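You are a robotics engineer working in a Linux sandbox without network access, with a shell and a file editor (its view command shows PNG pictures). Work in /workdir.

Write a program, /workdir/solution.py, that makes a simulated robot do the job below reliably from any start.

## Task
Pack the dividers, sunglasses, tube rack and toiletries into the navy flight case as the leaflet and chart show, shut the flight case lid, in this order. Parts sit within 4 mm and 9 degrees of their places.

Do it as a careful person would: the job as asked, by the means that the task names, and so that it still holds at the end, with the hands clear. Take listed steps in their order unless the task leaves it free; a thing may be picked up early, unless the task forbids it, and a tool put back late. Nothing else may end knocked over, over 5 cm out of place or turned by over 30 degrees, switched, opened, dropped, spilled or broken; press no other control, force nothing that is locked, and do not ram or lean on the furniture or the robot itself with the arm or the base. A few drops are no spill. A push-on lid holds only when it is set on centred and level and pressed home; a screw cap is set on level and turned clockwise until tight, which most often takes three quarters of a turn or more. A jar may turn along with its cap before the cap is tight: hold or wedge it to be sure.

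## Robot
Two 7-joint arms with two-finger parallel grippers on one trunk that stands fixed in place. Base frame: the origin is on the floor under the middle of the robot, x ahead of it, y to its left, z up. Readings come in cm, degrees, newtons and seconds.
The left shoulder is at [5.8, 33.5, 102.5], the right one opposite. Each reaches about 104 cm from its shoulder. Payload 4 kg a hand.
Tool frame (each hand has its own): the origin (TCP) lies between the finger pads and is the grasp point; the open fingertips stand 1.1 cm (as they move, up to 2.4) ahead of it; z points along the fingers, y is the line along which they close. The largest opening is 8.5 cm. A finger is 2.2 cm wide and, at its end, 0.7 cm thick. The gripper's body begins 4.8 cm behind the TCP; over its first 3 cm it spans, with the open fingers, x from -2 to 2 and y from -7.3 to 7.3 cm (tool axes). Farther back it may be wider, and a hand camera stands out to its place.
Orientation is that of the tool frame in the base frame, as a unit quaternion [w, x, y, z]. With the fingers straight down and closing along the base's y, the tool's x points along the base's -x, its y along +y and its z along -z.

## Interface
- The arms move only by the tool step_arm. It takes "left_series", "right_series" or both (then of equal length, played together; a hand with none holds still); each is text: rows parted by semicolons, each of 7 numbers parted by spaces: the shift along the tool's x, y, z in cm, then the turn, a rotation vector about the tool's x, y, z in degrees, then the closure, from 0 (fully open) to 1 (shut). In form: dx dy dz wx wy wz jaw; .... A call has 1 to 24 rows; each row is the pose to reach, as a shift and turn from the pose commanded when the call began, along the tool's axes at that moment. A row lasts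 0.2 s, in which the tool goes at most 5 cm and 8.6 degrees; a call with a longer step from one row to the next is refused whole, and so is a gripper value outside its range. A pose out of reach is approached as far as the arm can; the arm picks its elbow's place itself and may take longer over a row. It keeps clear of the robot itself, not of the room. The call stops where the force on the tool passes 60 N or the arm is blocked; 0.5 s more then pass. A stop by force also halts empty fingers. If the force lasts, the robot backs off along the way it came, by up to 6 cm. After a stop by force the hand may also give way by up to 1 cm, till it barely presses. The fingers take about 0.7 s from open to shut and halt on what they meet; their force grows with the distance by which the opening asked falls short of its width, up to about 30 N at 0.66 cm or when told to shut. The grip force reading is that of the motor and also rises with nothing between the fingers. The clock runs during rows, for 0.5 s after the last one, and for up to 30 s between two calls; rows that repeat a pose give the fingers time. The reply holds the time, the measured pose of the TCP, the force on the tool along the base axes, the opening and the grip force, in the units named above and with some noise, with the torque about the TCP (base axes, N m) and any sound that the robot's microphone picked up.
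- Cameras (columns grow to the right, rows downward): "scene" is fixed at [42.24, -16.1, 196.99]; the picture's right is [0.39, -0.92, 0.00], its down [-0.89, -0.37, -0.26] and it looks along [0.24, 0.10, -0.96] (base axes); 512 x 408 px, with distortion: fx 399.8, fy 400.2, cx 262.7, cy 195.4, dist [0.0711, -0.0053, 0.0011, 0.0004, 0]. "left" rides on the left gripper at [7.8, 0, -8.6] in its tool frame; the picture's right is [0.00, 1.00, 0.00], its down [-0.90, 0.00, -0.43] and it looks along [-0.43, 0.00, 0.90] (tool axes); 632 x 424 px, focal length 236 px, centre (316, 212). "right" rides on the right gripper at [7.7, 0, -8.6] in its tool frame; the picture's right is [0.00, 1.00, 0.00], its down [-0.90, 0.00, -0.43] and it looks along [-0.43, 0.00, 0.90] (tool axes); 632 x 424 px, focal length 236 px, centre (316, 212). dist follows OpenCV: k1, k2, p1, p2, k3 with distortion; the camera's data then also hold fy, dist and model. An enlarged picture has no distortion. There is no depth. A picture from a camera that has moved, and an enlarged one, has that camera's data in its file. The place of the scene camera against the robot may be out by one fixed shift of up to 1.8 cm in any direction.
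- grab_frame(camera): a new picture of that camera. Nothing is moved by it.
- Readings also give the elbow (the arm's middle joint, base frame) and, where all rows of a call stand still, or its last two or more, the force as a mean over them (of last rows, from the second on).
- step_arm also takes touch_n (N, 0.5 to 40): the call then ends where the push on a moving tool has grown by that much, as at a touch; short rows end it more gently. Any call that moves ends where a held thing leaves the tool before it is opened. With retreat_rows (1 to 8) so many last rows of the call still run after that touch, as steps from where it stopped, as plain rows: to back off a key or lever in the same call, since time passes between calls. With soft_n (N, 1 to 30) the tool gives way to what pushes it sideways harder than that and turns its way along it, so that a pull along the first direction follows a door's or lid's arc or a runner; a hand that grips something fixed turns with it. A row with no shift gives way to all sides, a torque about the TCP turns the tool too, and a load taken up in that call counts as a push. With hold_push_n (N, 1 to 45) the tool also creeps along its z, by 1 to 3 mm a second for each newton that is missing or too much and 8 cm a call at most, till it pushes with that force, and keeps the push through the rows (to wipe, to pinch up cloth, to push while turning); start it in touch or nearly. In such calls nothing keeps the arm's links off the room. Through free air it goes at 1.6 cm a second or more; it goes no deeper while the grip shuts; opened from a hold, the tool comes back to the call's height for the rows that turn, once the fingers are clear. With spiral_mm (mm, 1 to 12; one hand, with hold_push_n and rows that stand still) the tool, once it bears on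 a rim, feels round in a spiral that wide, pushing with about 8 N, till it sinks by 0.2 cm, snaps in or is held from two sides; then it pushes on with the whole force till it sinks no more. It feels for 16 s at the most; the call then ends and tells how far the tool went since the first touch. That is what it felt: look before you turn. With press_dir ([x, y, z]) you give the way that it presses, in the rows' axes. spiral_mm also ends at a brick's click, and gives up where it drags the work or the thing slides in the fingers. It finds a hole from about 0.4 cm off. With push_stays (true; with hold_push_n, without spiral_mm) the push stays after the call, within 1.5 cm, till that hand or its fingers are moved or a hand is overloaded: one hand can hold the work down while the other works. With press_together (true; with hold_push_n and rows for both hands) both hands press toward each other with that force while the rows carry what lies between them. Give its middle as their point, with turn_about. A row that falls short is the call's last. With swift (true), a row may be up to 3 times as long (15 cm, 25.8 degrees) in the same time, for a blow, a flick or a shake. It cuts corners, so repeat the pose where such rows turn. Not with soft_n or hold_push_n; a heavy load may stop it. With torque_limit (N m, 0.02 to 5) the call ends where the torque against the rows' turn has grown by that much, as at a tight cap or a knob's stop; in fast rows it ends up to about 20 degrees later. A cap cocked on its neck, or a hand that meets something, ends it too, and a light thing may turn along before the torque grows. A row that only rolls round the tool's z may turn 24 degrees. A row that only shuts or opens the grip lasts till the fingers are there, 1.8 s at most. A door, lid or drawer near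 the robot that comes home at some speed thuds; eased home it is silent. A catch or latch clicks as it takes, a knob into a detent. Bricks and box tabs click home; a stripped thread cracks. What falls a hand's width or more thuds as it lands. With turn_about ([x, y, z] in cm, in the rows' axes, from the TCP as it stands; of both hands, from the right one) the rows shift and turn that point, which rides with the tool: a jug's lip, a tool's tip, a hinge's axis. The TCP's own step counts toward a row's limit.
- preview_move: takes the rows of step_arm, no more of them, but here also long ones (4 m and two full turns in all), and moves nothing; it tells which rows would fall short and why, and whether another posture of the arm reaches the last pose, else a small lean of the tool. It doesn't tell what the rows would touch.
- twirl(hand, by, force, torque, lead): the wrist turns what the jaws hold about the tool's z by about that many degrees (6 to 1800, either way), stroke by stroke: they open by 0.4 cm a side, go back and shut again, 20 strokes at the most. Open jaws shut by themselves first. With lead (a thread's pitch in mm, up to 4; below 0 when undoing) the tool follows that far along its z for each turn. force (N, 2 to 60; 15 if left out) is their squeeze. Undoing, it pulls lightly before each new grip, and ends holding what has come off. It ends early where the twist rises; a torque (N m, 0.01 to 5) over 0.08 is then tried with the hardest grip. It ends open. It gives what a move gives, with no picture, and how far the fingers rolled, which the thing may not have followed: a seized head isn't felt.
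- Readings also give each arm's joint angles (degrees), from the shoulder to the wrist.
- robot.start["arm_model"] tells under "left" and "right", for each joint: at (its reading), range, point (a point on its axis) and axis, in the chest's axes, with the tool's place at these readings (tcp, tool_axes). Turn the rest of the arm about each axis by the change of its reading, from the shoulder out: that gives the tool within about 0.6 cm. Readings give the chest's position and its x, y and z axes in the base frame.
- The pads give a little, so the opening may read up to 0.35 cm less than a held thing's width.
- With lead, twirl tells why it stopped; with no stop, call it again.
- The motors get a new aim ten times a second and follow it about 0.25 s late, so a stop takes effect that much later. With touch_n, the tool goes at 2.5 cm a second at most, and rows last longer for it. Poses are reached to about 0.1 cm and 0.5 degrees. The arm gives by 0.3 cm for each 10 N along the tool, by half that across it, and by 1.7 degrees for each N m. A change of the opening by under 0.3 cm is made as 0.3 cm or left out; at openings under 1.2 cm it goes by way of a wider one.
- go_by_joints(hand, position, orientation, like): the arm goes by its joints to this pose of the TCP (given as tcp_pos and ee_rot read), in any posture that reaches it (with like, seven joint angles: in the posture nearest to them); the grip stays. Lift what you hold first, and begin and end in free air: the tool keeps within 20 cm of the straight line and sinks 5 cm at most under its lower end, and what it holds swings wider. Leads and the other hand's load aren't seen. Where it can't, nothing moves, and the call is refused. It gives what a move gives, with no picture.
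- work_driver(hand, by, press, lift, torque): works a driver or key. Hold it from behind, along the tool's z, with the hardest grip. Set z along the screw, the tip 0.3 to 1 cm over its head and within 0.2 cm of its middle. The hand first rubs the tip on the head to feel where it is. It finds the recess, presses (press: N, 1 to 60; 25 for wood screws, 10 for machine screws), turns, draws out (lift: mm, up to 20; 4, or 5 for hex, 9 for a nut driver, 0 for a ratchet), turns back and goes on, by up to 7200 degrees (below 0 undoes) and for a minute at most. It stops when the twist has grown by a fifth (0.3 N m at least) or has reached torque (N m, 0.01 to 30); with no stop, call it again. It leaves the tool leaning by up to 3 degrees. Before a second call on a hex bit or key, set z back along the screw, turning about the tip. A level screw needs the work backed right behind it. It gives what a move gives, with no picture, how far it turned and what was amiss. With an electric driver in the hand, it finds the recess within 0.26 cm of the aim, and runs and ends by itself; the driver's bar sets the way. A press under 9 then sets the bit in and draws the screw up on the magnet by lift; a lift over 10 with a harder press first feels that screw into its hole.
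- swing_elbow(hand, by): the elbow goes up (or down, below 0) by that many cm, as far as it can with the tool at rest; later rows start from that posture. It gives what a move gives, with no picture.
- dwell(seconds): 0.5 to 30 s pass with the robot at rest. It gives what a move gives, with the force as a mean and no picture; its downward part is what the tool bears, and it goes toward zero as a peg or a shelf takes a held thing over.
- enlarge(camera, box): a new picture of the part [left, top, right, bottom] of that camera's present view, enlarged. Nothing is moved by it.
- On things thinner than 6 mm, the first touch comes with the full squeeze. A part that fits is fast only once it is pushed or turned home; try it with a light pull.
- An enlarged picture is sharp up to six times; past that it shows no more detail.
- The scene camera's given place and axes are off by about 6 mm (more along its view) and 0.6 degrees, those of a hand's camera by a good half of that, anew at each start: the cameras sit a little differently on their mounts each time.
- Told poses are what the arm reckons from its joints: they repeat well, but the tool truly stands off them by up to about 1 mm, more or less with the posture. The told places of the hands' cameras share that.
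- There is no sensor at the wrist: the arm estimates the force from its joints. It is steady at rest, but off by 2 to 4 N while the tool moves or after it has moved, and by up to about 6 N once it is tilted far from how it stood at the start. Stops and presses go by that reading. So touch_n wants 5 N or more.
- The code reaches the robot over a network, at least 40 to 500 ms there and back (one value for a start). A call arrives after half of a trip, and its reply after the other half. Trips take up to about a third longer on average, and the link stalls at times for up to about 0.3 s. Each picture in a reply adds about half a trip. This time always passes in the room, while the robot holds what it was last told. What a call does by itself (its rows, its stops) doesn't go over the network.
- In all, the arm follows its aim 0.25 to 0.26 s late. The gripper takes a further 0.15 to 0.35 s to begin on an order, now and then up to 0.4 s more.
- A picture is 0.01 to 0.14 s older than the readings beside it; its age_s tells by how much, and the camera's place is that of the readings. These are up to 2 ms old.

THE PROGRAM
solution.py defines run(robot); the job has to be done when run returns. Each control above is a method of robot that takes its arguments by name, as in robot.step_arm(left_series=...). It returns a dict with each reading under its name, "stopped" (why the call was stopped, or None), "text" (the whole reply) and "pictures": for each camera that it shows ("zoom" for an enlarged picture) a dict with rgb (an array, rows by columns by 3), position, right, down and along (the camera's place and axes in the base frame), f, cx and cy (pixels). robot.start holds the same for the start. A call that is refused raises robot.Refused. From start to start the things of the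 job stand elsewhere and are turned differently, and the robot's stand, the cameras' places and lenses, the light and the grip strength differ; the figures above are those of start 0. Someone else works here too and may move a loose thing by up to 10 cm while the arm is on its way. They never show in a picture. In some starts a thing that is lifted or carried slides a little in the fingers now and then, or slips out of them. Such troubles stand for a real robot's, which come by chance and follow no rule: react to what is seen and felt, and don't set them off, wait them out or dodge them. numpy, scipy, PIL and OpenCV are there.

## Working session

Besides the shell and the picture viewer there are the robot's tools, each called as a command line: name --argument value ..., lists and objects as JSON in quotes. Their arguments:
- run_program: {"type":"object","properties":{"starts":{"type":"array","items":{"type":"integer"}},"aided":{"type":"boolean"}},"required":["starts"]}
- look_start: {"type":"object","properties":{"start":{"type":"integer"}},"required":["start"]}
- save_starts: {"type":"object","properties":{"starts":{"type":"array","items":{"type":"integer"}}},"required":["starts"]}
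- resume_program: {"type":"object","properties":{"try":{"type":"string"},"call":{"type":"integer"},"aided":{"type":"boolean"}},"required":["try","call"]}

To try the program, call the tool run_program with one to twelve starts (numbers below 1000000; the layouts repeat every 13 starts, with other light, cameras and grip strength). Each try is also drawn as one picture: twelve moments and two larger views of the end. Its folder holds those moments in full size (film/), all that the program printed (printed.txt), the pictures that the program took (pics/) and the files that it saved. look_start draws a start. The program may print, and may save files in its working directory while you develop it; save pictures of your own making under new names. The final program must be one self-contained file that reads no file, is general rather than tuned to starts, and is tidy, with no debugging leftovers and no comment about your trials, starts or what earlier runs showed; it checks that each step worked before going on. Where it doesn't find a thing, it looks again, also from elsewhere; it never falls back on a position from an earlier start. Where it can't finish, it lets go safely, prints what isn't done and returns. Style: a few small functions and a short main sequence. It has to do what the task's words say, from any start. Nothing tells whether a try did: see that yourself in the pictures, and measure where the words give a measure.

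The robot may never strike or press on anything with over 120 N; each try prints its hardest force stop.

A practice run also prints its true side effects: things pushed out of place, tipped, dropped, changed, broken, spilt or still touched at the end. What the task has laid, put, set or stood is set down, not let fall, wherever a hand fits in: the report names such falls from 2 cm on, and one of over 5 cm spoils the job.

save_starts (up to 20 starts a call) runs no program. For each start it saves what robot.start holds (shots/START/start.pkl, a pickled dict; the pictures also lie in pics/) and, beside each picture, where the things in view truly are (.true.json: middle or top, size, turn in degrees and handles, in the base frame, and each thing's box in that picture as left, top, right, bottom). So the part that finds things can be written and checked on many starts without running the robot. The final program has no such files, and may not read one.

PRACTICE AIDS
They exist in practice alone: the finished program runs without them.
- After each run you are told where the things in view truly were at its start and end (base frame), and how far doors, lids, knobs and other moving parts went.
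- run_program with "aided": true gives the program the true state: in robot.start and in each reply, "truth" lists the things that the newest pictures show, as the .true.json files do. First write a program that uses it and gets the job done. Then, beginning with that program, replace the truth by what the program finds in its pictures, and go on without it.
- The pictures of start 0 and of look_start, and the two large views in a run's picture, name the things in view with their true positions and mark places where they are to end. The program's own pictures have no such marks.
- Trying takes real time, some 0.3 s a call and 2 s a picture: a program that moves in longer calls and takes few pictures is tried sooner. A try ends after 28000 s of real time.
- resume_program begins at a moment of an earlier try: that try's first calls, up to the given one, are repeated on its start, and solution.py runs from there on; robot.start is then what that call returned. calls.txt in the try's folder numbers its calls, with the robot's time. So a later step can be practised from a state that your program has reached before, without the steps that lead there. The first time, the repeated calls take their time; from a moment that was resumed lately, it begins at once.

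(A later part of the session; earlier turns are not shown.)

```bash
cd /workdir; sed -n 300,790p final.py | cut -c1-200
```

```text
    ("lining", 1.5, (-0.144, 0.157, 0.074), (0.0162, -0.0112, 0.0266, -0.1255, 0.0666, 0.2252)),
    ("lens", 0.3, (-0.039, 0.160, -1.366), (0.1605, -0.1820, 0.1353, -0.1533, -0.1128, 0.4124)),
    ("black", 1.5, (0.015, 0.038, -1.218), (0.1056, -0.0659, 0.1309, -0.0730, -0.1075, 0.3210)),
    ("tan", 1, (0.134, -0.013, -0.385), (0.0434, -0.0687, 0.0376, -0.2065, 0.0400, 0.2883)),
    ("white", 1, (-0.198, 0.297, 0.482), (0.0256, -0.0146, 0.0289, -0.0534, 0.0468, 0.1606)),
    ("white", 1, (-0.185, 0.281, 0.309), (0.0435, -0.0396, 0.0298, -0.2237, 0.0715, 0.1874)),
    ("white", 1, (-0.176, 0.253, 0.323), (0.0362, -0.0342, 0.0246, -0.2720, 0.0738, 0.1872)),
    ("green", 1, (-0.866, 0.008, -0.535), (0.1403, 0.0313, 0.0460, 0.0779, 0.2295, 0.2534)),
    ("yellow", 1, (0.008, -0.758, -0.172), (0.0500, -0.1228, 0.1884, -0.2361, 0.0607, 0.2127)),
    ("orange", 1, (0.258, -0.654, -0.329), (0.0465, -0.1488, 0.1753, -0.1561, -0.0477, 0.1096)),
    ("purple", 1, (0.077, 0.741, -0.304), (0.0750, 0.0824, 0.1234, -0.1911, 0.0749, 0.1381)),
    ("plum", 1, (0.090, 0.562, -1.013), (0.0278, -0.0020, 0.1642, -0.0863, 0.0063, 0.2074)),
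    ("leaf", 1, (-0.526, -0.274, -0.297), (0.1241, 0.1139, 0.1204, 0.0574, 0.1791, 0.1387)),
    ("moss", 1, (-0.383, -0.241, -1.173), (0.0821, -0.0060, 0.0522, -0.0302, 0.0292, 0.1624)),
    ("pink", 1, (0.226, 0.383, -0.016), (0.0468, 0.0035, 0.0661, -0.1295, 0.0935, 0.0985)),
    ("blue", 1, (-0.601, 0.713, -0.371), (0.1034, -0.0431, 0.0307, -0.0598, 0.0377, 0.2286)),
    ("gold", 1, (-0.013, -0.296, -0.032), (0.0346, -0.0300, 0.0479, -0.1736, 0.0125, 0.0981)),
    ("red", 1, (0.840, 0.160, -0.574), (0.1430, 0.0177, 0.1105, -0.0662, 0.2080, 0.1373)),
    ("teal", 1, (-0.889, 0.352, -0.139), (0.1546, -0.0157, 0.0300, -0.0078, 0.1438, 0.1490)),
    ("steel", 0.3, (0.023, -0.018, -0.406), (0.0452, -0.0690, 0.0389, -0.0882, 0.0328, 0.1089)),
    ("mint", 1, (-0.950, 0.101, -0.138), (0.1463, 0.0314, 0.0264, 0.0940, 0.0321, 0.0752)),
    ("grey", 1, (-0.217, 0.368, -0.072), (0.0377, -0.0323, 0.0251, -0.2086, 0.0457, 0.1858)),
    ("grey", 0.5, (-0.083, 0.205, -0.721), (0.0283, -0.0174, 0.0348, -0.0197, 0.0334, 0.1902)),
]
COLOURS = list(dict.fromkeys(name for name, *_ in PALETTE))


# ---------------------------------------------------------------- shapes


def brick(x0, x1, y0, y1, z0, z1, bevel=0.0):
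    corners = np.array(list(itertools.product((x0, x1), (y0, y1), (z0, z1))), float)
    inward = np.sign(corners.mean(0) - corners) * bevel
    return np.vstack([corners + inward * mask for mask in 1 - np.eye(3)]) if bevel else corners


def circle(radius, z, x=0.0, y=0.0, depth=None, count=32):
    a = np.arange(count) * 2 * np.pi / count
    return np.c_[x + radius * np.cos(a), y + (depth or radius) * np.sin(a), np.full(count, z)]


def lathe(*rings):
    return np.vstack([circle(radius, z) for radius, z in rings])


def oblong(x0, x1, y0, y1, z):
    return np.array([(x0, y0, z), (x1, y0, z), (x1, y1, z), (x0, y1, z)], float)


class Shape:
    """How a thing looks: convex pieces (colour, corners) and outlines (colour, corners, normals) on its faces.

    The edges of both are sampled every step; an edge shows where it is a silhouette or a sharp fold.
    Lines printed on its sides are easily taken for its lettering, so they serve only for fine fitting.
    """

    def __init__(self, pieces, body, outlines=(), step=0.2):
        self.body, self.pieces = np.concatenate(body), pieces
        self.corners = np.vstack([corners for _, corners in pieces])
        self.centre = (self.corners.min(0) + self.corners.max(0)) / 2
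        self.radius = np.linalg.norm(self.corners - self.centre, axis=1).max()
        hulls = [ConvexHull(corners) for _, corners in pieces]
        planes = [np.unique(hull.equations.round(5), axis=0) for hull in hulls]
        self.planes, self.firsts = np.vstack(planes), np.cumsum([0] + [len(p) for p in planes[:-1]])
        edges = [(a, b, normal, normal, COLOURS.index(colour), -1) for colour, loop, normals in outlines
                 for a, b, normal in zip(loop, np.roll(loop, -1, 0), np.broadcast_to(normals, loop.shape))]
        for k, (hull, (colour, corners)) in enumerate(zip(hulls, pieces)):
            for face, corner in np.argwhere(hull.neighbors > np.arange(hull.nsimplex)[:, None]):
                normals = hull.equations[[face, hull.neighbors[face, corner]], :3]
                if colour and normals[0] @ normals[1] < 0.9999:
                    edges.append((*corners[np.delete(hull.simplices[face], corner)], *normals, COLOURS.index(colour), k))
        a, b, n1, n2, colour, piece = map(np.array, zip(*edges))
        length = np.linalg.norm(b - a, axis=1)
        count = np.maximum(length / step, 1).astype(int)
        of = np.repeat(np.arange(len(a)), count)
        points = a[of] + (b - a)[of] * np.concatenate([(np.arange(n) + 0.5) / n for n in count])[:, None]
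        alike = np.array([COLOURS.index(c) if c else -1 for c, _ in pieces]) == colour[of, None]
        sunk = self.depths(points) < np.where(alike & (piece[of, None] >= 0), 0.012, -0.03)
        keep = ~(sunk & (piece[of, None] != np.arange(len(pieces)))).any(1)
        of = of[keep]
        self.points, self.ways, self.n1, self.n2, self.colour = points[keep], unit(b - a)[of], n1[of], n2[of], colour[of]
        self.length, self.printed = (length / count)[of], (piece[of] < 0) & (self.n1[:, 2] == 0)
        self.sharp = (piece[of] < 0) | ((self.n1 * self.n2).sum(1) < 0.1)

    def depths(self, points):
        """How far each point is outside each piece."""
        return np.maximum.reduceat(points @ self.planes[:, :3].T + self.planes[:, 3], self.firsts, axis=1)

    @cached_property
    def probes(self):
        """Points inside the shape for each of its colours, and points just round it."""
        margin, count = np.clip(0.11 * self.radius, 0.55, 1.6), int(min(22 * self.radius, 150))
        points = np.random.default_rng(0).uniform(self.corners.min(0) - 2 * margin, self.corners.max(0) + 2 * margin, (24000, 3))
        depths = np.vstack([self.depths(some) for some in np.split(points, 48)])
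        colours = np.array([COLOURS.index(colour) for colour, _ in self.pieces])
        lens = colours == COLOURS.index("lens")
        last = (depths < 0.1 * lens)[:, ::-1].argmax(1)
        within = np.where(depths.min(1) < 0, colours[::-1][last], -1)
        return ({colour: points[within == colour][:count] for colour in set(colours[~lens])},
                points[abs(depths.min(1) - margin) < 0.3 * margin][:count])

    def seen_from(self, eye):
        """The edge samples that show from a point, and which of them are silhouettes."""
        way = eye - self.points
        front1, front2 = (self.n1 * way).sum(1) > 0, (self.n2 * way).sum(1) > 0
        i = np.flatnonzero((front1 != front2) | (self.sharp & front1))
        here = self.points[i] @ self.planes[:, :3].T + self.planes[:, 3] + 0.025
        there = self.planes[:, :3] @ eye + self.planes[:, 3] + 0.025
        t = here / (here - there + 1e-12)
        enter = np.maximum.reduceat(np.where(here > 0, np.where(there > 0, 2, t), 0), self.firsts, axis=1)
        leave = np.minimum.reduceat(np.where(there > 0, t, 1), self.firsts, axis=1)
        i = i[~(enter < leave).any(1)]
        return i, (front1 != front2)[i]


def walls(z0, z1):
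    """The four rounded walls of the case or its lid, and their blocks."""
    pieces, body = [], []
    for s in (1, -1):
        for limits, ends in (((-9.6, 9.6, s * 13.08, s * 13.48), [9.1, 99, 99]), ((s * 9.2, s * 9.6, -13.5, 13.5), [99, 13, 99])):
            corners = np.vstack([brick(*limits, z0 + rise, z1 - rise) + inset * np.sign(brick(*limits, 0, 0).mean(0) - brick(*limits, 0, 0))
                                 for rise, inset in ((0.2, 0), (0.09, 0.03), (0.02, 0.1), (0, 0.18))])
            pieces.append(("navy", np.clip(corners, -np.array(ends), ends)))
            body.append(block(*limits, z0, z1))
    return pieces, body


FLOOR, INSERT, RIM = 0.6, 1.5, 4.0
SLOTS = (6.15, 2.55, -1.05)
HINGE, LID_OPEN, LID_AJAR = pose([9.8, 0, RIM]), 100.0, 54.0


def case_shape():
    """Its x points to the hinge, its y to the left."""
    pieces, body = walls(0, RIM)
    inner = [(-9.2, 9.2, -3.09, -2.7, 0.4, 3.6), (-9.2, -3.0, -2.7, 13.1, 0.4, INSERT)]
    ribs = [(x + s * 0.27, x + s * 0.55, y, y + 0.48, 0.4, 3.4) for x in SLOTS for s in (1, -1) for y in (-2.7, 12.6)]
    pieces += [(None, brick(-9.4, 9.4, -13.3, 13.3, 0.1, FLOOR - 0.1))]
    pieces += [("lining", brick(*b)) for b in inner] + [("navy", brick(*b)) for b in ribs]
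    body += [block(*b) for b in inner + [(-9.6, 9.6, -13.5, 13.5, 0, FLOOR)]]
    body += [block(x - 0.55, x + 0.55, y, y + 0.48, 0.4, 3.4) for x in SLOTS for y in (-2.7, 12.6)]
    loops = [oblong(-8.85, 8.85, -12.72, 12.72, FLOOR), circle(2.09, INSERT, -6.1, 10.4), circle(1.68, INSERT, -6.1, 5.2),
             oblong(-8.18, -4.02, -1.79, 1.79, INSERT)]
    return Shape(pieces, body, [("lining", loop, UP) for loop in loops], 0.35)


def lid_shape():
    """Its origin is the middle of its rim, with the case's axes when shut."""
    pieces, body = walls(0, 6.95)
    pieces += [(None, brick(-9.4, 9.4, -13.3, 13.3, 6.6, 6.9)), ("tan", brick(-11.35, -9.6, -2.15, 2.15, 0.5, 1.0, 0.1))]
    body += [block(-9.6, 9.6, -13.5, 13.5, 6.4, 7.0), block(-11.35, -9.6, -2.15, 2.15, 0.5, 1.0)]
    return Shape(pieces, body, [("lining", oblong(-9.1, 9.1, -12.74, 12.74, 6.5), -UP)], 0.6)


def lid_pose(case, angle):
    return case @ HINGE @ pose(axes=turn("y", angle)) @ pose([-HINGE[0, 3], 0, 0])


def open_case_shape():
    """The case with its open lid, roughly."""
    halves = [(np.eye(4), (0, RIM), (FLOOR, RIM)), (lid_pose(np.eye(4), LID_OPEN), (0, 7), (0, 6.5))]
    return Shape([piece for T, outer, inner in halves for piece in (("navy", apply(T, brick(-9.6, 9.6, -13.5, 13.5, *outer))),
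                                                                    ("lining", apply(T, brick(-8.8, 8.8, -12.7, 12.7, *inner))))], [NOTHING], step=5)


def divider_shape():
    tenons = [(s * 7.25, s * 7.8, -0.2, 0.2, 0.2, 3.0) for s in (1, -1)]
    pieces = [("tan", brick(-7.3, 7.3, -0.55, 0.55, 0, 3.0, 0.16))] + [("tan", brick(*t)) for t in tenons]
    return Shape(pieces, [block(-7.3, 7.3, -0.55, 0.55, 0, 3.0)] + [block(*t) for t in tenons])


def sunglasses_shape(colour, roundness):
    """Folded and upright, with the lenses toward -y."""
    def oval(x, inset, *ys):
        a = (np.arange(28) + 0.5) * np.pi / 14
        c, s = (np.sign(v) * abs(v) ** roundness for v in (np.cos(a), np.sin(a)))
        return np.vstack([np.c_[x + (2.7 - inset) * c, np.full(28, y), 2.5 + (2.5 - inset) * s] for y in ys])

    pieces = [(colour, brick(-1, 1, -1.05, -0.48, 3.25, 3.9, 0.05))]
    body = [block(-6.1, 6.1, -1.05, -0.45, 1.1, 3.9), block(-6.87, 6.87, 0.09, 1.0, 3.3, 4.25)]
    temple = [(6.86, 4.28), (6.86, 3.35), (-1.9, 3.92), (-1.7, 3.29), (-3.75, 2.97), (-3.35, 2.32), (-5.36, 0.45), (-5.05, 0)]
    for s, y in ((1, 0.59), (-1, 0.09)):
        pieces += [(colour, np.vstack([oval(s * 3.39, 0, -0.87, -0.63), oval(s * 3.39, 0.21, -1.05, -0.45)])),
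                   (colour, brick(s * 5.7, s * 6.86, -1.05, y - 0.03, 3.33, 4.25, 0.05)),
                   ("lens", oval(s * 3.39, 0.6, -1.0, -0.5)[::2])]
        pieces += [(colour, np.array([(s * x, v, z) for x, z in temple[k:k + 4] for v in (y, y + 0.41)])) for k in (0, 2, 4)]
        bends = [(-s * x, y + 0.2, z) for x, z in ((1.8, 3.6), (3.55, 2.65), (5.2, 0.22))]
        body += [block(s * 1.25, s * 5.55, -1.05, -0.45, 0, 5.0), block(s * 5.7, s * 6.87, -1.05, 0.1, 3.3, 4.25)]
        body += [along(block(-0.3, 0.3, -0.2, 0.2, 0, 1), a, b) for a, b in zip(bends, bends[1:])]
    return Shape(pieces, body)


HOLES = [(x, y) for x in (6.6, 2.2, -2.2, -6.6) for y in (2.8, -2.8)]
RACK_PLACE, RACK_TOP = (0, -8.1, FLOOR), 1.5


def rack_shape(packed=False):
    """Once it is packed, the plate's own edges are lost in the shadow of the walls."""
    plate, handle = (-9.1, 9.1, -4.9, 4.9, 0, RACK_TOP), (-2.0, 2.0, -0.36, 0.36, 1.3, 4.0)
    return Shape([(None if packed else "white", brick(*plate)), ("white", brick(*handle, 0.08))], [block(*plate), block(*handle)],
                 [("white", circle(1.28, RACK_TOP, x, y), UP) for x, y in HOLES], 0.3)


def tube_shape(colour, cap, height):
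    """On its cap, with the crimp along x."""
    third, crimp = (height - 2) / 3, circle(1.76, height, depth=0.07, count=8)
    rings = [circle(1.18, 2.0), circle(1.3, 2 + 0.6 * third, depth=1.1), circle(1.44, 2 + 1.25 * third, depth=0.89), crimp]
    return Shape([(cap, lathe((1.02, 0), (1.18, 0.18), (1.18, 2.0))), (colour, np.vstack(rings))],
                 [drum(1.2, 0, 2 + third), block(-1.55, 1.55, -0.95, 0.95, 2 + third, 2 + 2 * third),
                  block(-1.75, 1.75, -0.6, 0.6, 2 + 2 * third, height)], [(colour, crimp, UP)], 0.15)


def bottle_shape(colour, cap, stripe, neck, cap_radius, height):
    shoulder_rings = [(1.2, neck - 0.35), (0.8, neck)] if cap_radius < 1.2 else [(1.2, neck)]
    outlines = [(colour, circle(1.23, stripe + s * 0.07), circle(1, 0)) for s in (1, -1)]
    outlines += [(cap, circle(cap_radius - 0.2, height), UP)] * (cap != "white")
    return Shape([(colour, lathe((1.1, 0), (1.2, 0.1), *shoulder_rings)),
                  (cap, lathe((cap_radius, neck), (cap_radius, height - 0.2), (cap_radius - 0.2, height)))],
                 [drum(1.2, 0, neck), drum(cap_radius, neck, height)], outlines, 0.15)


def pot_shape(colour, top, bottom, radius, height):
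    return Shape([(colour, lathe((radius - 0.1, 0), (radius, 0.1), (radius, height - 0.2), (radius - 0.2, height))),
                  (top, lathe((radius - 0.25, height - 0.6), (radius - 0.25, height - 0.04)))], [drum(radius, 0, height)],
                 [(top, circle(radius - 0.2, height), UP), (bottom, circle(radius - 0.1, 0), -UP)] * (top != colour), 0.15)


def plug_shape():
    """With its round hole toward -x."""
    holes = [circle(0.29, 3.6, -0.8, count=12)] + [oblong(0, 0.8, y - 0.1, y + 0.1, 3.6) for y in (0.65, -0.65)]
    return Shape([("grey", brick(-2, 2, -1.7, 1.7, 0, 3.6, 0.16))], [block(-2, 2, -1.7, 1.7, 0, 3.6)],
                 [("grey", hole, UP) for hole in holes], 0.12)


# ---------------------------------------------------------------- seeing

SHADE_LOW, SHADE_STEP, SHADE_BINS = np.float32([-1.6, -1.7, -2.6]), np.float32([0.03, 0.05, 0.14]), (100, 58, 26)


def shades(rgb):
    """Red over green, blue over green and brightness, as logarithms."""
    return np.log(rgb + np.float32(8)) @ np.float32([[1, 0, 1 / 3], [-1, -1, 1 / 3], [0, 1, 1 / 3]])


@lru_cache(None)
def colour_table():
    """For each bin of shades, how likely each colour is."""
    grid = SHADE_LOW + SHADE_STEP * (np.indices(SHADE_BINS).reshape(3, -1).T + 0.5)
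    odds = np.zeros((len(COLOURS), len(grid)), np.float32)
    for name, share, mean, (a, b, c, d, e, f) in PALETTE:
        off = np.linalg.solve([[a, 0, 0], [b, c, 0], [d, e, f]], (grid - mean).T)
        odds[COLOURS.index(name)] += share * (1 + (off ** 2).sum(0) / 8) ** -5.5 / (a * c * f)
    return (odds / (odds.sum(0) + 0.05)).T.copy(), odds / (odds + 1.0 + np.where(np.arange(len(COLOURS))[:, None] > 1, odds[:2].sum(0), 0))


class Placed:
    """Something whose pose is estimated, with its shape if it has one."""

    def __init__(self, where=None, shape=None):
        self.pose, self.shape = where, shape

    @property
    def body(self):
        return moved(self.pose, self.shape.body)


def outline(thing, T=None):
    return apply(thing.pose if T is None else T, thing.shape.corners)


class View:
    """A picture, with the tool's pose (stand) and the camera's mount that it was taken from."""

    def __init__(self, picture, stand, mount, hands):
        self.stand, self.mount, self.hands = stand, mount, hands
        self.f, self.middle = picture["f"], np.array([picture["cx"], picture["cy"]])
        self.rgb, self.size = cv2.GaussianBlur(picture["rgb"], (0, 0), 0.8), np.array(picture["rgb"].shape[1::-1])

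    @property
    def camera(self):
        return self.stand.pose @ self.mount.pose

    def project(self, points):
        local = apply(inv(self.camera), points)
        return local[..., :2] / np.maximum(local[..., 2:], 0.1) * self.f + self.middle, local[..., 2]

    def rays(self, pixels):
        return np.c_[(pixels - self.middle) / self.f, np.ones(len(pixels))] @ self.camera[:3, :3].T

    def holds(self, pixels, border=3):
        return ((pixels > border) & (pixels < self.size - border)).all(-1)

    def bins(self, rgb):
        """The bins of these colours' shades, measured against the table top as this camera sees it."""
        cells = ((shades(rgb) - self.mount.wood - SHADE_LOW) / SHADE_STEP).astype(np.int32)
        return np.ravel_multi_index(np.moveaxis(cells, -1, 0), SHADE_BINS, mode="clip")

    def open_depths(self, others):
        """For every fourth pixel, how far the view is clear of the hands and the other blocks."""
        pixels = np.indices(self.size // 4 + 1).transpose(1, 2, 0) * 4.0 + 2
        eye, rays = self.camera[:3, 3], np.array_split(self.rays(pixels.reshape(-1, 2)), 16)
        depths = [np.minimum(first_hit(eye, some, self.hands, 0.3), first_hit(eye, some, others)) for some in rays]
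        return np.concatenate(depths).reshape(pixels.shape[:2])


def wood_shade(views):
    """The shade of the table top, which fills most of these views."""
    values = np.vstack([shades(view.rgb[::6, ::6]).reshape(-1, 3) for view in views])
    return np.median(values[(abs(values - [0.26, -0.42, 4.9]) < [0.2, 0.2, 0.7]).all(1)], axis=0)


def facing(views, thing):
    """The views that have some of the thing in them."""
    def has(view):
        pixel, depth = view.project(apply(thing.pose, thing.shape.centre))
        return depth > 0 and view.holds(pixel, -0.6 * thing.shape.radius * view.f / depth)
    return [view for view in views if has(view)]


def showing(thing, view, others):
    """The thing's edge samples that a view should show, and which of them are silhouettes."""
    eye = view.camera[:3, 3]
    i, rim = thing.shape.seen_from(apply(inv(thing.pose), eye))
    points = apply(thing.pose, thing.shape.points[i])
    pixels, depth = view.project(points)
    shows = view.holds(pixels) & (depth > 2)
    shows[shows] = ((first_hit(eye, points[shows] - eye, view.hands, 0.1) > 1 - 0.3 / depth[shows])
                    & (first_hit(eye, points[shows] - eye, others) > 1 - 0.15 / depth[shows]))
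    return i[shows], rim[shows]


def match_edges(thing, view, i, rim, reach):
    """For each edge sample, the plane through the eye and the picture's edge nearby, and how sure that edge is."""
    shape, axes = thing.shape, thing.pose[:3, :3]
    points = apply(thing.pose, shape.points[i])
    pixels, depth = view.project(points)
    lengthwise = unit(view.project(points + 0.02 * shape.ways[i] @ axes.T)[0] - pixels)
    across = lengthwise[:, ::-1] * [-1, 1]
    outward = view.project(points + 0.02 * (shape.n1[i] + shape.n2[i]) @ axes.T)[0] - pixels
    across *= np.where((across * outward).sum(1) < 0, -1, 1)[:, None]
    spread = np.maximum(reach * view.f / depth, 1.2)[:, None]
    stride = np.maximum(spread / 6, 1)
    steps = np.arange(-14.0, 15.0) * stride
    line = pixels[:, None] + steps[..., None] * across[:, None]
    rgb = sum(cv2.remap(view.rgb, (line + k * lengthwise[:, None] - 0.5).astype(np.float32), None, cv2.INTER_LINEAR,
                        borderMode=cv2.BORDER_REPLICATE) / np.float32(3) for k in (-2, 0, 2))
    profile = np.log(rgb + 25)
    slope = np.linalg.norm(profile[:, 2:] - profile[:, :-2], axis=2)
    own = colour_table()[1][shape.colour[i, None], view.bins(rgb)]
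    inside, outside = own[:, :-4], own[:, 4:]
    likeness = np.where(rim[:, None], inside * (1 - 0.6 * outside), np.maximum(inside, outside))
    peak = (slope[:, 1:-1] >= np.maximum(slope[:, 2:], slope[:, :-2])) & (abs(steps[:, 2:-2]) < 2 * spread)
    clear = np.clip(slope[:, 1:-1] / 0.2 - 0.15, 0, 1.5)
    score = peak * np.sqrt(clear) * (0.2 + likeness) * np.exp(-0.5 * (steps[:, 2:-2] / spread) ** 2)
    row, best = np.arange(len(i)), score.argmax(1)
    a, b, c = (slope[row, best + k] for k in range(3))
    shift = steps[row, best + 2] + stride[:, 0] * np.clip(0.5 * (a - c) / (a - 2 * b + c - 1e-9), -1, 1)
    found = pixels + shift[:, None] * across
    normals = unit(cross(view.rays(found), view.rays(found + 10 * lengthwise)))
    sure = (score[row, best] > 0) * np.minimum(clear[row, best], 1) * (0.2 + 0.8 * likeness[row, best])
    return points, normals, sure, depth / view.f


def springs(placed, leeway, frame=None):
    """What holds a pose near its estimate, given its leeway along and about the axes of a frame (its own, or another)."""
    frame = placed.pose if frame is None else frame
    lever = np.eye(6)
    lever[:3, 3:] = np.radians(cross(np.eye(3), frame[:3, 3] - placed.pose[:3, 3])).T
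    scaled = np.kron(np.eye(2), frame[:3, :3].T) @ lever / np.array(leeway, float)[:, None]
    return {placed: scaled.T @ scaled}


def fit(things, views, free, reaches, others):
    """Moves the poses in free (each with its springs) till the things' edges lie on the pictures'.

    Gives for each thing how well its edges are met, from 0 to 1, and how much edge was to be seen.
    """
    slots = {placed: np.arange(6 * k, 6 * k + 6) for k, placed in enumerate(free)}
    before = {placed: placed.pose for placed in free}
    stiffness = block_diag(*free.values())
    for round_, reach in enumerate(reaches):
        if round_ % 3 == 0:
            blocks = {thing: np.concatenate([others] + [t.body for t in things if t is not thing]) for thing in things}
            sights = [(thing, view, *showing(thing, view, blocks[thing])) for thing in things for view in facing(views, thing)]
        met, terms = {thing: np.zeros(2) for thing in things}, []
        for thing, view, i, rim in (sight for sight in sights if (~sight[0].shape.printed[sight[2]]).sum() > 3):
            i, rim = (values[~thing.shape.printed[i] | (reach < 0.22)] for values in (i, rim))
            points, normals, sure, pixel = match_edges(thing, view, i, rim, reach)
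            miss = (normals * (points - view.camera[:3, 3])).sum(1)
            slant = (unit(points - view.camera[:3, 3]) @ thing.pose[:3, :3] * thing.shape.ways[i]).sum(1)
            length, noise = thing.shape.length[i] * np.minimum(3 - 3 * slant ** 2, 1), np.hypot(0.03, 0.7 * pixel)
            met[thing] += length @ (sure * np.exp(-0.5 * (miss / (1.5 * noise)) ** 2)), length.sum()
            columns, slopes = [np.zeros(0, int)], [np.zeros((len(i), 0))]
            for placed, sign, frame in ((thing, 1, np.eye(4)), (view.stand, -1, np.eye(4)), (view.mount, -1, view.stand.pose)):
                if placed in slots:
                    n, arm = normals @ frame[:3, :3], apply(inv(frame), points) - placed.pose[:3, 3]
                    columns.append(slots[placed])
                    slopes.append(sign * np.c_[n, np.radians(cross(arm, n))])
            terms.append((np.concatenate(columns), np.hstack(slopes), miss, sure * length / noise ** 2, noise))
        home, step = np.concatenate([offset(placed.pose, before[placed]) for placed in free]), np.zeros(len(stiffness))
        for width in (0.8, 0.5, 0.4, 0.3):
            hessian, pull = stiffness.copy(), stiffness @ home
            for columns, slopes, miss, weight, noise in terms:
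                weighted = slopes.T * (weight / (1 + ((miss + slopes @ step[columns]) / np.maximum(width * reach, 0.6 * noise)) ** 2))
                hessian[np.ix_(columns, columns)] += weighted @ slopes
                pull[columns] -= weighted @ miss
            step = np.linalg.solve(hessian, pull)
        for placed, slot in slots.items():
            placed.pose = nudged(placed.pose, step[slot])
    return {thing: (good / (total + 3), total) for thing, (good, total) in met.items()}


class Votes:
    """For each cell of a box of space, how much of each colour the views show in line with it."""

    def __init__(self, views, low, high, step, others):
        self.low, self.step = np.array(low, float), step
        self.size = np.ceil((high - self.low) / step).astype(int)
        layer = self.low + step * np.indices((*self.size[:2], 1)).reshape(3, -1).T
        depths, table = [view.open_depths(others) for view in views], colour_table()[0]
        self.shares = np.zeros((len(COLOURS), self.size[2], len(layer)), np.uint8)
        for z in range(self.size[2]):
            sums, count = np.zeros((len(layer), len(COLOURS)), np.float32), np.full((len(layer), 1), 0.7)
            for view, clear in zip(views, depths):
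                pixels, depth = view.project(layer + z * step * UP)
                i = np.flatnonzero(view.holds(pixels) & (depth > 2))
                i = i[depth[i] < clear[tuple(pixels[i].astype(int).T // 4)] + step]
                sums[i] += table[view.bins(view.rgb[tuple(pixels[i].astype(int).T[::-1])])]
                count[i] += 1
            self.shares[:, z] = (100 * sums / count).T

    def floor(self, *colours):
        """Which cells of the lowest layer mostly show these colours."""
        return np.uint8(self.shares[[COLOURS.index(colour) for colour in colours], 0].sum(0).reshape(self.size[:2]) > 45)

    def places(self, cells):
        return self.low[:2] + self.step * np.reshape(cells, (-1, 2))

    def cells(self, points):
        return np.clip(np.rint((points[:, :2] - self.low[:2]) / self.step), 0, self.size[:2] - 1).astype(np.int32)

    def covered(self, things):
        """Which cells of a layer lie under these things."""
        mask = np.zeros(self.size[:2], np.uint8)
        for thing in things:
            cv2.fillConvexPoly(mask, cv2.convexHull(self.cells(outline(thing))[:, ::-1].copy()), 1)
        return mask

    def matches(self, shape, stances):
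        """Each stance (a pose at x = y = 0) moved to the cells where it fits best, as (score, pose), best first."""
        inside, around = shape.probes
        area, pad = self.size[0] * self.size[1], int(2 * shape.radius / self.step + 4) * self.size[1]
        shares = {colour: np.pad(self.shares[colour], ((0, 0), (pad, pad))).astype(np.int16) for colour in inside}
        anything = sum(shares.values()) ** 2 // 100
        shares = {colour: share ** 2 // 100 + anything for colour, share in shares.items()}

        def mean(volume, points):
            x, y, z = np.rint((points - self.low * UP) / self.step).astype(int).T
            keep = (z >= 0) & (z < self.size[2])
            total = np.zeros(area, np.int16)
            for start, level in zip(pad + x[keep] * self.size[1] + y[keep], z[keep]):
                total += volume[level, start:start + area]
            return total.astype(np.float32) / max(keep.sum(), 1)

        found = []
        for stance in stances:
            means = [mean(shares[colour], apply(stance, points)) for colour, points in inside.items()]
            score = (np.sqrt(means[0] * means[-1]) / 2 - mean(anything, apply(stance, around))).reshape(self.size[:2]) / 100
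            for _ in range(7):
                x, y = np.unravel_index(score.argmax(), score.shape)
                found.append((score[x, y], shifted(stance, [*(self.low[:2] + self.step * np.array([x, y])), 0])))
                near = int(2.5 / self.step)
                score[max(x - near, 0):x + near + 1, max(y - near, 0):y + near + 1] = -1
        return sorted(found, key=lambda match: -match[0])


def find_boards(votes):
    """The leaflet and the chart, as blocks that lean back from the long white edges at their feet."""
    white, pale = votes.floor("white"), cv2.dilate(votes.floor("white", "grey", "lining"), np.ones((4, 1)), anchor=(0, 0))
    edge = cv2.dilate(white & ~np.roll(white, 1, 0) & np.roll(votes.floor("wood", "shade"), 3, 0), np.ones((2, 1)), anchor=(0, 0))
    boards = [NOTHING]
    for _ in range(2):
        lines = cv2.HoughLinesP(edge, 1.5, np.radians(0.5), 40, minLineLength=22 / votes.step, maxLineGap=16 / votes.step)
        if lines is None:
            break
        ends = max(lines.reshape(-1, 2, 2).tolist(), key=lambda ends: np.sum(cv2.line(0 * edge, *ends, 1, 2) & edge))
        columns, rows = np.transpose(ends)
        line = np.polyfit(columns, rows, 1)
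        across = np.arange(edge.shape[1])
        breaks = across[pale[np.clip(np.polyval(line, across), 0, len(edge) - 1).astype(int), across] == 0]
        columns = [breaks[breaks < min(columns)].max(initial=0), breaks[breaks > max(columns)].min(initial=across[-1])]
```

```bash
cd /workdir/dev; ls t_*.py | tr '\n' ' '; echo; cat t_far.py; head -30 t_route.py
```

```text
t_bd.py t_case0.py t_cls.py t_col.py t_crop.py t_em.py t_false.py t_far.py t_find.py t_first.py t_gt.py t_hand.py t_ik.py t_lab.py t_list.py t_near.py t_p1.py t_pad.py t_pad2.py t_pl.py t_plan.py t_prof.py t_push.py t_puts.py t_rand.py t_re.py t_rep.py t_ring.py t_route.py t_s1.py t_s2.py t_s3.py t_s4.py t_s5.py t_seq.py t_sg.py t_sg2.py t_show.py t_sun.py t_sv.py t_tab.py t_tube.py t_tube2.py t_tube3.py t_unused.py t_why.py t_x.py 
"""t_far.py n case... : share of far poses for which there is a plan"""
from t_route import *
CASES=dict(lensup=(5,-90,1),lensdown=(5,90,1),sunup=(5,0,1),sundown=(5,180,1),divflat=(2,90,1),divup=(2,0,1),pot=(16,90,-1),tin=(17,90,-1),bottle=(12,90,-1),drops=(14,90,-1),tube=(9,84,-1),plug=(15,90,-1),plugup=(15,0,-1),plugdown=(15,180,-1),potdown=(16,180,-1),tubeup=(9,0,-1),rack=(6,0,-1))
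def situation(name,rng,xs=(84,93)):
    i,roll,s=CASES[name]
    while True:
        k=int(rng.integers(13)); b=Bench(R); preload(b,k); b.packed=b.parts[:i]; b.settle(); p=b.parts[i]
        T=pose(axes=turn('z',rng.uniform(0,360))@turn('x',roll))@pose(-p.shape.centre); low=apply(T,p.shape.corners)[:,2].min()
        p.pose=shifted(T,(rng.uniform(*xs),b.case.pose[1,3]+s*rng.uniform(17,42),b.level-low))
        if abs(p.pose[1,3])<50 and gaps(p.body,np.concatenate([b.things(p),b.walls[1:]])).min()>0.8:
            for side in SIDES: place(b.arms[side],b.rest(side),0)
            return k,b,p
def solvable(b,p):
    if h:=b.planner(p,True).first_hold(): return 'ok',h
    others=[o for o in b.to_pack if o is not p]; nearest=sorted(others,key=lambda o:gaps(p.body,o.body,30.).min())[:2]
    for angle,o in [(LID_AJAR,None)]+[(None,o) for o in nearest if gaps(p.body,o.body,30.).min()<8]:
        if h:=b.planner(p,False,angle,o).first_hold(): return 'clear',h
    return 'NO',None
if __name__=='__main__':
  for name in sys.argv[2:]:
    rng=np.random.default_rng(1); res=[]; t0=time.process_time(); bad=[]
    for n in range(int(sys.argv[1])):
        k,b,p=situation(name,rng,eval(os.environ.get('X','(84,93)'))); r,h=solvable(b,p); res.append(r)
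        if r=='NO': bad.append('%d:%.0f,%.0f,%.0f'%(n,*apply(p.pose,p.shape.centre)[:2],np.degrees(np.arctan2(p.pose[1,0],p.pose[0,0]))%180))
    print(name,{r:res.count(r) for r in ('ok','clear','NO')},'%.0fs'%(time.process_time()-t0),*bad,flush=True)
"""t_route.py make | run : carries of all layouts, and how high the loads go"""
from rt import *
class R:
    start={**{s+'_tcp_pos':[46,32*v,102] for s,v in SIDES.items()},**{s+'_ee_rot':[0,0,1,0] for s in SIDES},'time':0}
def place(arm,T,width):
    arm.readings[arm.side+'_tcp_pos']=T[:3,3]; arm.readings[arm.side+'_ee_rot']=np.roll(Rotation.from_matrix(T[:3,:3]).as_quat(),1)
    arm.readings[arm.side+'_joint angles']=posture(arm.side,T); arm.readings[arm.side+'_width']=width; arm.aim=T
def make(k):
    b=Bench(R); preload(b,k); out=[]
    for i,p in enumerate(b.parts):
        P=b.planner(p,True); h=P.first_hold()
        if h:
            s,g=h; c,(S,T,o)=P.take(s,g,'here'); held=g if p.kind=='sunglasses' else g.square; c2,w=P.deliver(s,held)
            if w=='goal' and c2<=PASSING+2: out.append((k,i,s,T,inv(g.tool),g.width,P.put(s,held,w)[1]))
        b.packed.append(p); b.settle()
    return out
def setup(k,i,s,T,hold,width,put):
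    b=Bench(R); preload(b,k); b.packed=b.parts[:i]; b.settle(); p=b.parts[i]; arm=b.arms[s]
    place(b.arms[OTHER[s]],b.rest(OTHER[s]),0); place(arm,T,width); arm.load,arm.hold=p,hold
    place(arm,hover(b,arm,T,(3,4.5,6)),width)
    if not os.environ.get('OLD'):
        P=b.planner(p,True); g=Grip(inv(hold),width); new=P.put(s,g,'goal')[1]; put=put if new is None else new
    return b,arm,p,hover(b,arm,put,ENTRY[p.kind]+np.array([2.5,5,8]))
if __name__=='__main__':
  if sys.argv[1]=='make':
    pickle.dump([c for k in range(13) for c in make(k)],open('cache/carries.pkl','wb'))
  else:
    rows={}
    for c in pickle.load(open('cache/carries.pkl','rb'))[int(os.environ.get('A',0))::int(os.environ.get('S',1))]:
        b,arm,p,target=setup(*c); got=[]
```

```bash
cd /workdir/dev; cat t_rand.py; echo ------; cat t_seq.py | head -50; grep -n "def find_boards" -A50 ../src/c_vision.py
```

```text
"""t_rand.py mode seed count : random poses; prints those without a plan"""
from lay import *
def rests(p,rng):
    """a random stable pose on z=0"""
    h=ConvexHull(p.shape.corners); com=p.shape.centre*[1,1,.85 if p.kind=='tube' else 1]
    d=unit(rng.normal(size=3)); C=p.shape.corners-com
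    from scipy.optimize import minimize
    for s in (.3,.15,.06,.02,.006):
        for _ in range(150):
            e=unit(d+s*rng.normal(size=3)*.5)
            if (C@e).max()<(C@d).max(): d=e
    Rm=Rotation.align_vectors([[0,0,-1]],[d])[0].as_matrix(); T=pose(axes=turn('z',rng.uniform(0,360))@Rm)@pose(-p.shape.centre)
    return raised(T,-apply(T,p.shape.corners)[:,2].min())
def case(mode,seed):
    rng=np.random.default_rng(seed); k=rng.integers(13); b=Bench(R); preload(b,k); i=rng.choice([0,1,2,3,4,5,6,6]+list(range(7,18))); p=b.parts[i]
    b.packed=b.parts[:i]; b.settle(); start=apply(p.pose,p.shape.centre); goal=apply(b.goal(p),p.shape.centre)
    for _ in range(3000):
        if mode=='far':
            T=pose(axes=turn('z',rng.uniform(0,360))) if p.kind!='sunglasses' or rng.random()<.6 else rests(p,rng)
            xy=np.r_[rng.uniform(84,96),rng.uniform(-40,40)]
        elif mode=='stand':
            T=pose(axes=turn('z',rng.uniform(0,360))); xy=start[:2]+rng.normal(size=2)*7
        else:
            T=rests(p,rng); xy=(start+(goal-start)*rng.uniform(0,1))[:2]+rng.normal(size=2)*6
        T=shifted(T,[*xy,b.level]); c=apply(T,p.shape.corners)
        if c[:,0].min()<48 or abs(c[:,1]).max()>60 or xy[0]>96: continue
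        if gaps(moved(T,p.shape.body),b.walls[2:]).min()<0: T=raised(T,.55 if mode!='fall' else 1.5)
        if gaps(moved(T,p.shape.body),b.things(p)).min()>(.3 if mode=='fall' else 1.2): break
    p.pose=T; return b,p,k
def decide(b,p):
    out,c=plan(b,p)
    if c!=99: return 'ok',out
    others=[o for o in b.to_pack if o is not p]; near=sorted(others,key=lambda o:gaps(p.body,o.body,30.).min())[:4]
    for a,o in itertools.product((LID_OPEN,LID_AJAR,0),[None]+near):
        if b.planner(p,False,a,o).first_hold() and (o is None and a!=LID_OPEN or o and b.planner(o,False,a).first_hold()): return 'lid%d%s'%(a,'+other' if o else ''),''
    return 'FAIL',''
if __name__=='__main__':
    import collections; S=collections.Counter(); ims=[]; mode=sys.argv[1]; t0=time.time()
    for seed in range(int(sys.argv[2]),int(sys.argv[2])+int(sys.argv[3])):
        b,p,k=case(mode,seed); r,out=decide(b,p); S[r]+=1
        if r in('FAIL','lid0','lid0+other') or 'PASS inf' in out:
            print(seed,k,r,p.name,apply(p.pose,p.shape.centre).round(0),p.pose[2,:3].round(1),out[:60],flush=True)
            im=sketch(b,[p]); cv2.putText(im,'%d %s %s'%(seed,r,p.name),(4,16),0,.6,(0,0,0),2); ims.append(im)
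    print(dict(S),'%.0fs'%(time.time()-t0))
    if ims: sheet(ims); os.rename('/workdir/v/a.png','/workdir/v/%s.png'%mode)
------
"""replays the measures of each hold in sequence; prints how the foot of the part wanders in the hand"""
from t_tube import *
import h_work,re,collections; h_work.note=lambda *a:0
stats=collections.defaultdict(list)
for run in sys.argv[1:]:
    log=open(folder(run)+'/log.txt').read().split('\n'); eps=[]; cur=None
    for l in log:
        if l.startswith('  gripped'): cur=[]; eps.append(cur)
        elif l.startswith(('  down','Looking')): cur=None
        elif cur is not None and '#' in l and not 'confirm' in l: cur.append(int(re.search(r'#(\d+)',l).group(1)))
    for ep in eps:
        hold=None; feet=[]; Q=[]
        for n in ep:
            d=pickle.load(open(folder(run)+'/d%03d.pkl'%n,'rb')); b=bench_for(d); V=relink(b,unpack(d['views'])); b.look=lambda p:V
            arm=next((a for a in b.arms.values() if a.load),None)
            if arm is None: continue
            for v in V: v.stand.pose=b.arms[v.side].tool
            part=arm.load
            if hold is None:
                hold=arm.hold; g=min(grips(part),key=lambda g:apart(inv(g.tool),hold)@[1,.1]); sq=inv(g.square.tool); G=[hold]+between(hold,sq,round(apart(hold,sq)[1]/6))
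            else: G=[hold]
            arm.hold=hold; feet or feet.append(hold)
            try: measure(b,arm,b.holder(part) if len(d['things'])>1 else None,G)
            except Trouble as e: print(run,n,e); break
            hold=arm.hold; feet.append(hold)
        if len(feet)>2:
            F=np.array([f[:3,3] for f in feet[1:]]); sp=np.linalg.norm(F-np.median(F,0),axis=1).max(); part.pose=feet[-1]; an=max(part.error(f)[1] for f in feet[1:]); stats[part.kind].append((sp,an,np.linalg.norm(F[-1]-feet[0][:3,3])))
            if sp>0.25: print(run,ep,part.name,round(sp,2),round(an,1))
for k,v in stats.items(): v=np.array(v); print(k,len(v),'mean',v.mean(0),'max',v.max(0))
245:def find_boards(votes):
246-    """The leaflet and the chart, as blocks that lean back from the long white edges at their feet."""
247-    white, pale = votes.floor("white"), cv2.dilate(votes.floor("white", "grey", "lining"), np.ones((4, 1)), anchor=(0, 0))
248-    edge = cv2.dilate(white & ~np.roll(white, 1, 0) & np.roll(votes.floor("wood", "shade"), 3, 0), np.ones((2, 1)), anchor=(0, 0))
249-    boards = [NOTHING]
250-    for _ in range(2):
251-        lines = cv2.HoughLinesP(edge, 1.5, np.radians(0.5), 40, minLineLength=22 / votes.step, maxLineGap=16 / votes.step)
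252-        if lines is None:
253-            break
254-        ends = max(lines.reshape(-1, 2, 2).tolist(), key=lambda ends: np.sum(cv2.line(0 * edge, *ends, 1, 2) & edge))
255-        columns, rows = np.transpose(ends)
256-        line = np.polyfit(columns, rows, 1)
257-        across = np.arange(edge.shape[1])
258-        breaks = across[pale[np.clip(np.polyval(line, across), 0, len(edge) - 1).astype(int), across] == 0]
259-        columns = [breaks[breaks < min(columns)].max(initial=0), breaks[breaks > max(columns)].min(initial=across[-1])]
260-        cells = np.c_[np.polyval(line, columns), columns]
261-        cv2.line(edge, *cells[:, ::-1].astype(int).tolist(), 0, 25)
262-        right, left = votes.places(cells)
263-        half = np.linalg.norm(left - right) / 2 + 1
264-        foot = pose([*(right + left) / 2, votes.low[2]], turn("z", -np.degrees(np.arctan(line[0]))) @ turn("y", 25))
265-        boards.append(moved(foot, block(0, 25, -half, half, 0, 35)))
266-    return np.concatenate(boards)
267-
268-
269-def find_tray(votes):
270-    """The low brown tray, as a block."""
271-    brown = cv2.morphologyEx(votes.floor("tray"), cv2.MORPH_OPEN, np.ones((7, 7)))
272-    patches = cv2.findContours(cv2.morphologyEx(brown, cv2.MORPH_CLOSE, np.ones((35, 35))), cv2.RETR_EXTERNAL, cv2.CHAIN_APPROX_NONE)[0]
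273-    if not patches:
274-        return NOTHING
275-    (x, y), sides, yaw = cv2.minAreaRect(np.float32(votes.places(max(patches, key=cv2.contourArea)[..., ::-1])))
276-    a, b = np.array(sides) / 2 + 0.3
277-    return moved(pose((x, y, votes.low[2]), turn("z", yaw)), block(-a, a, -b, b, -1, 0.45))
```

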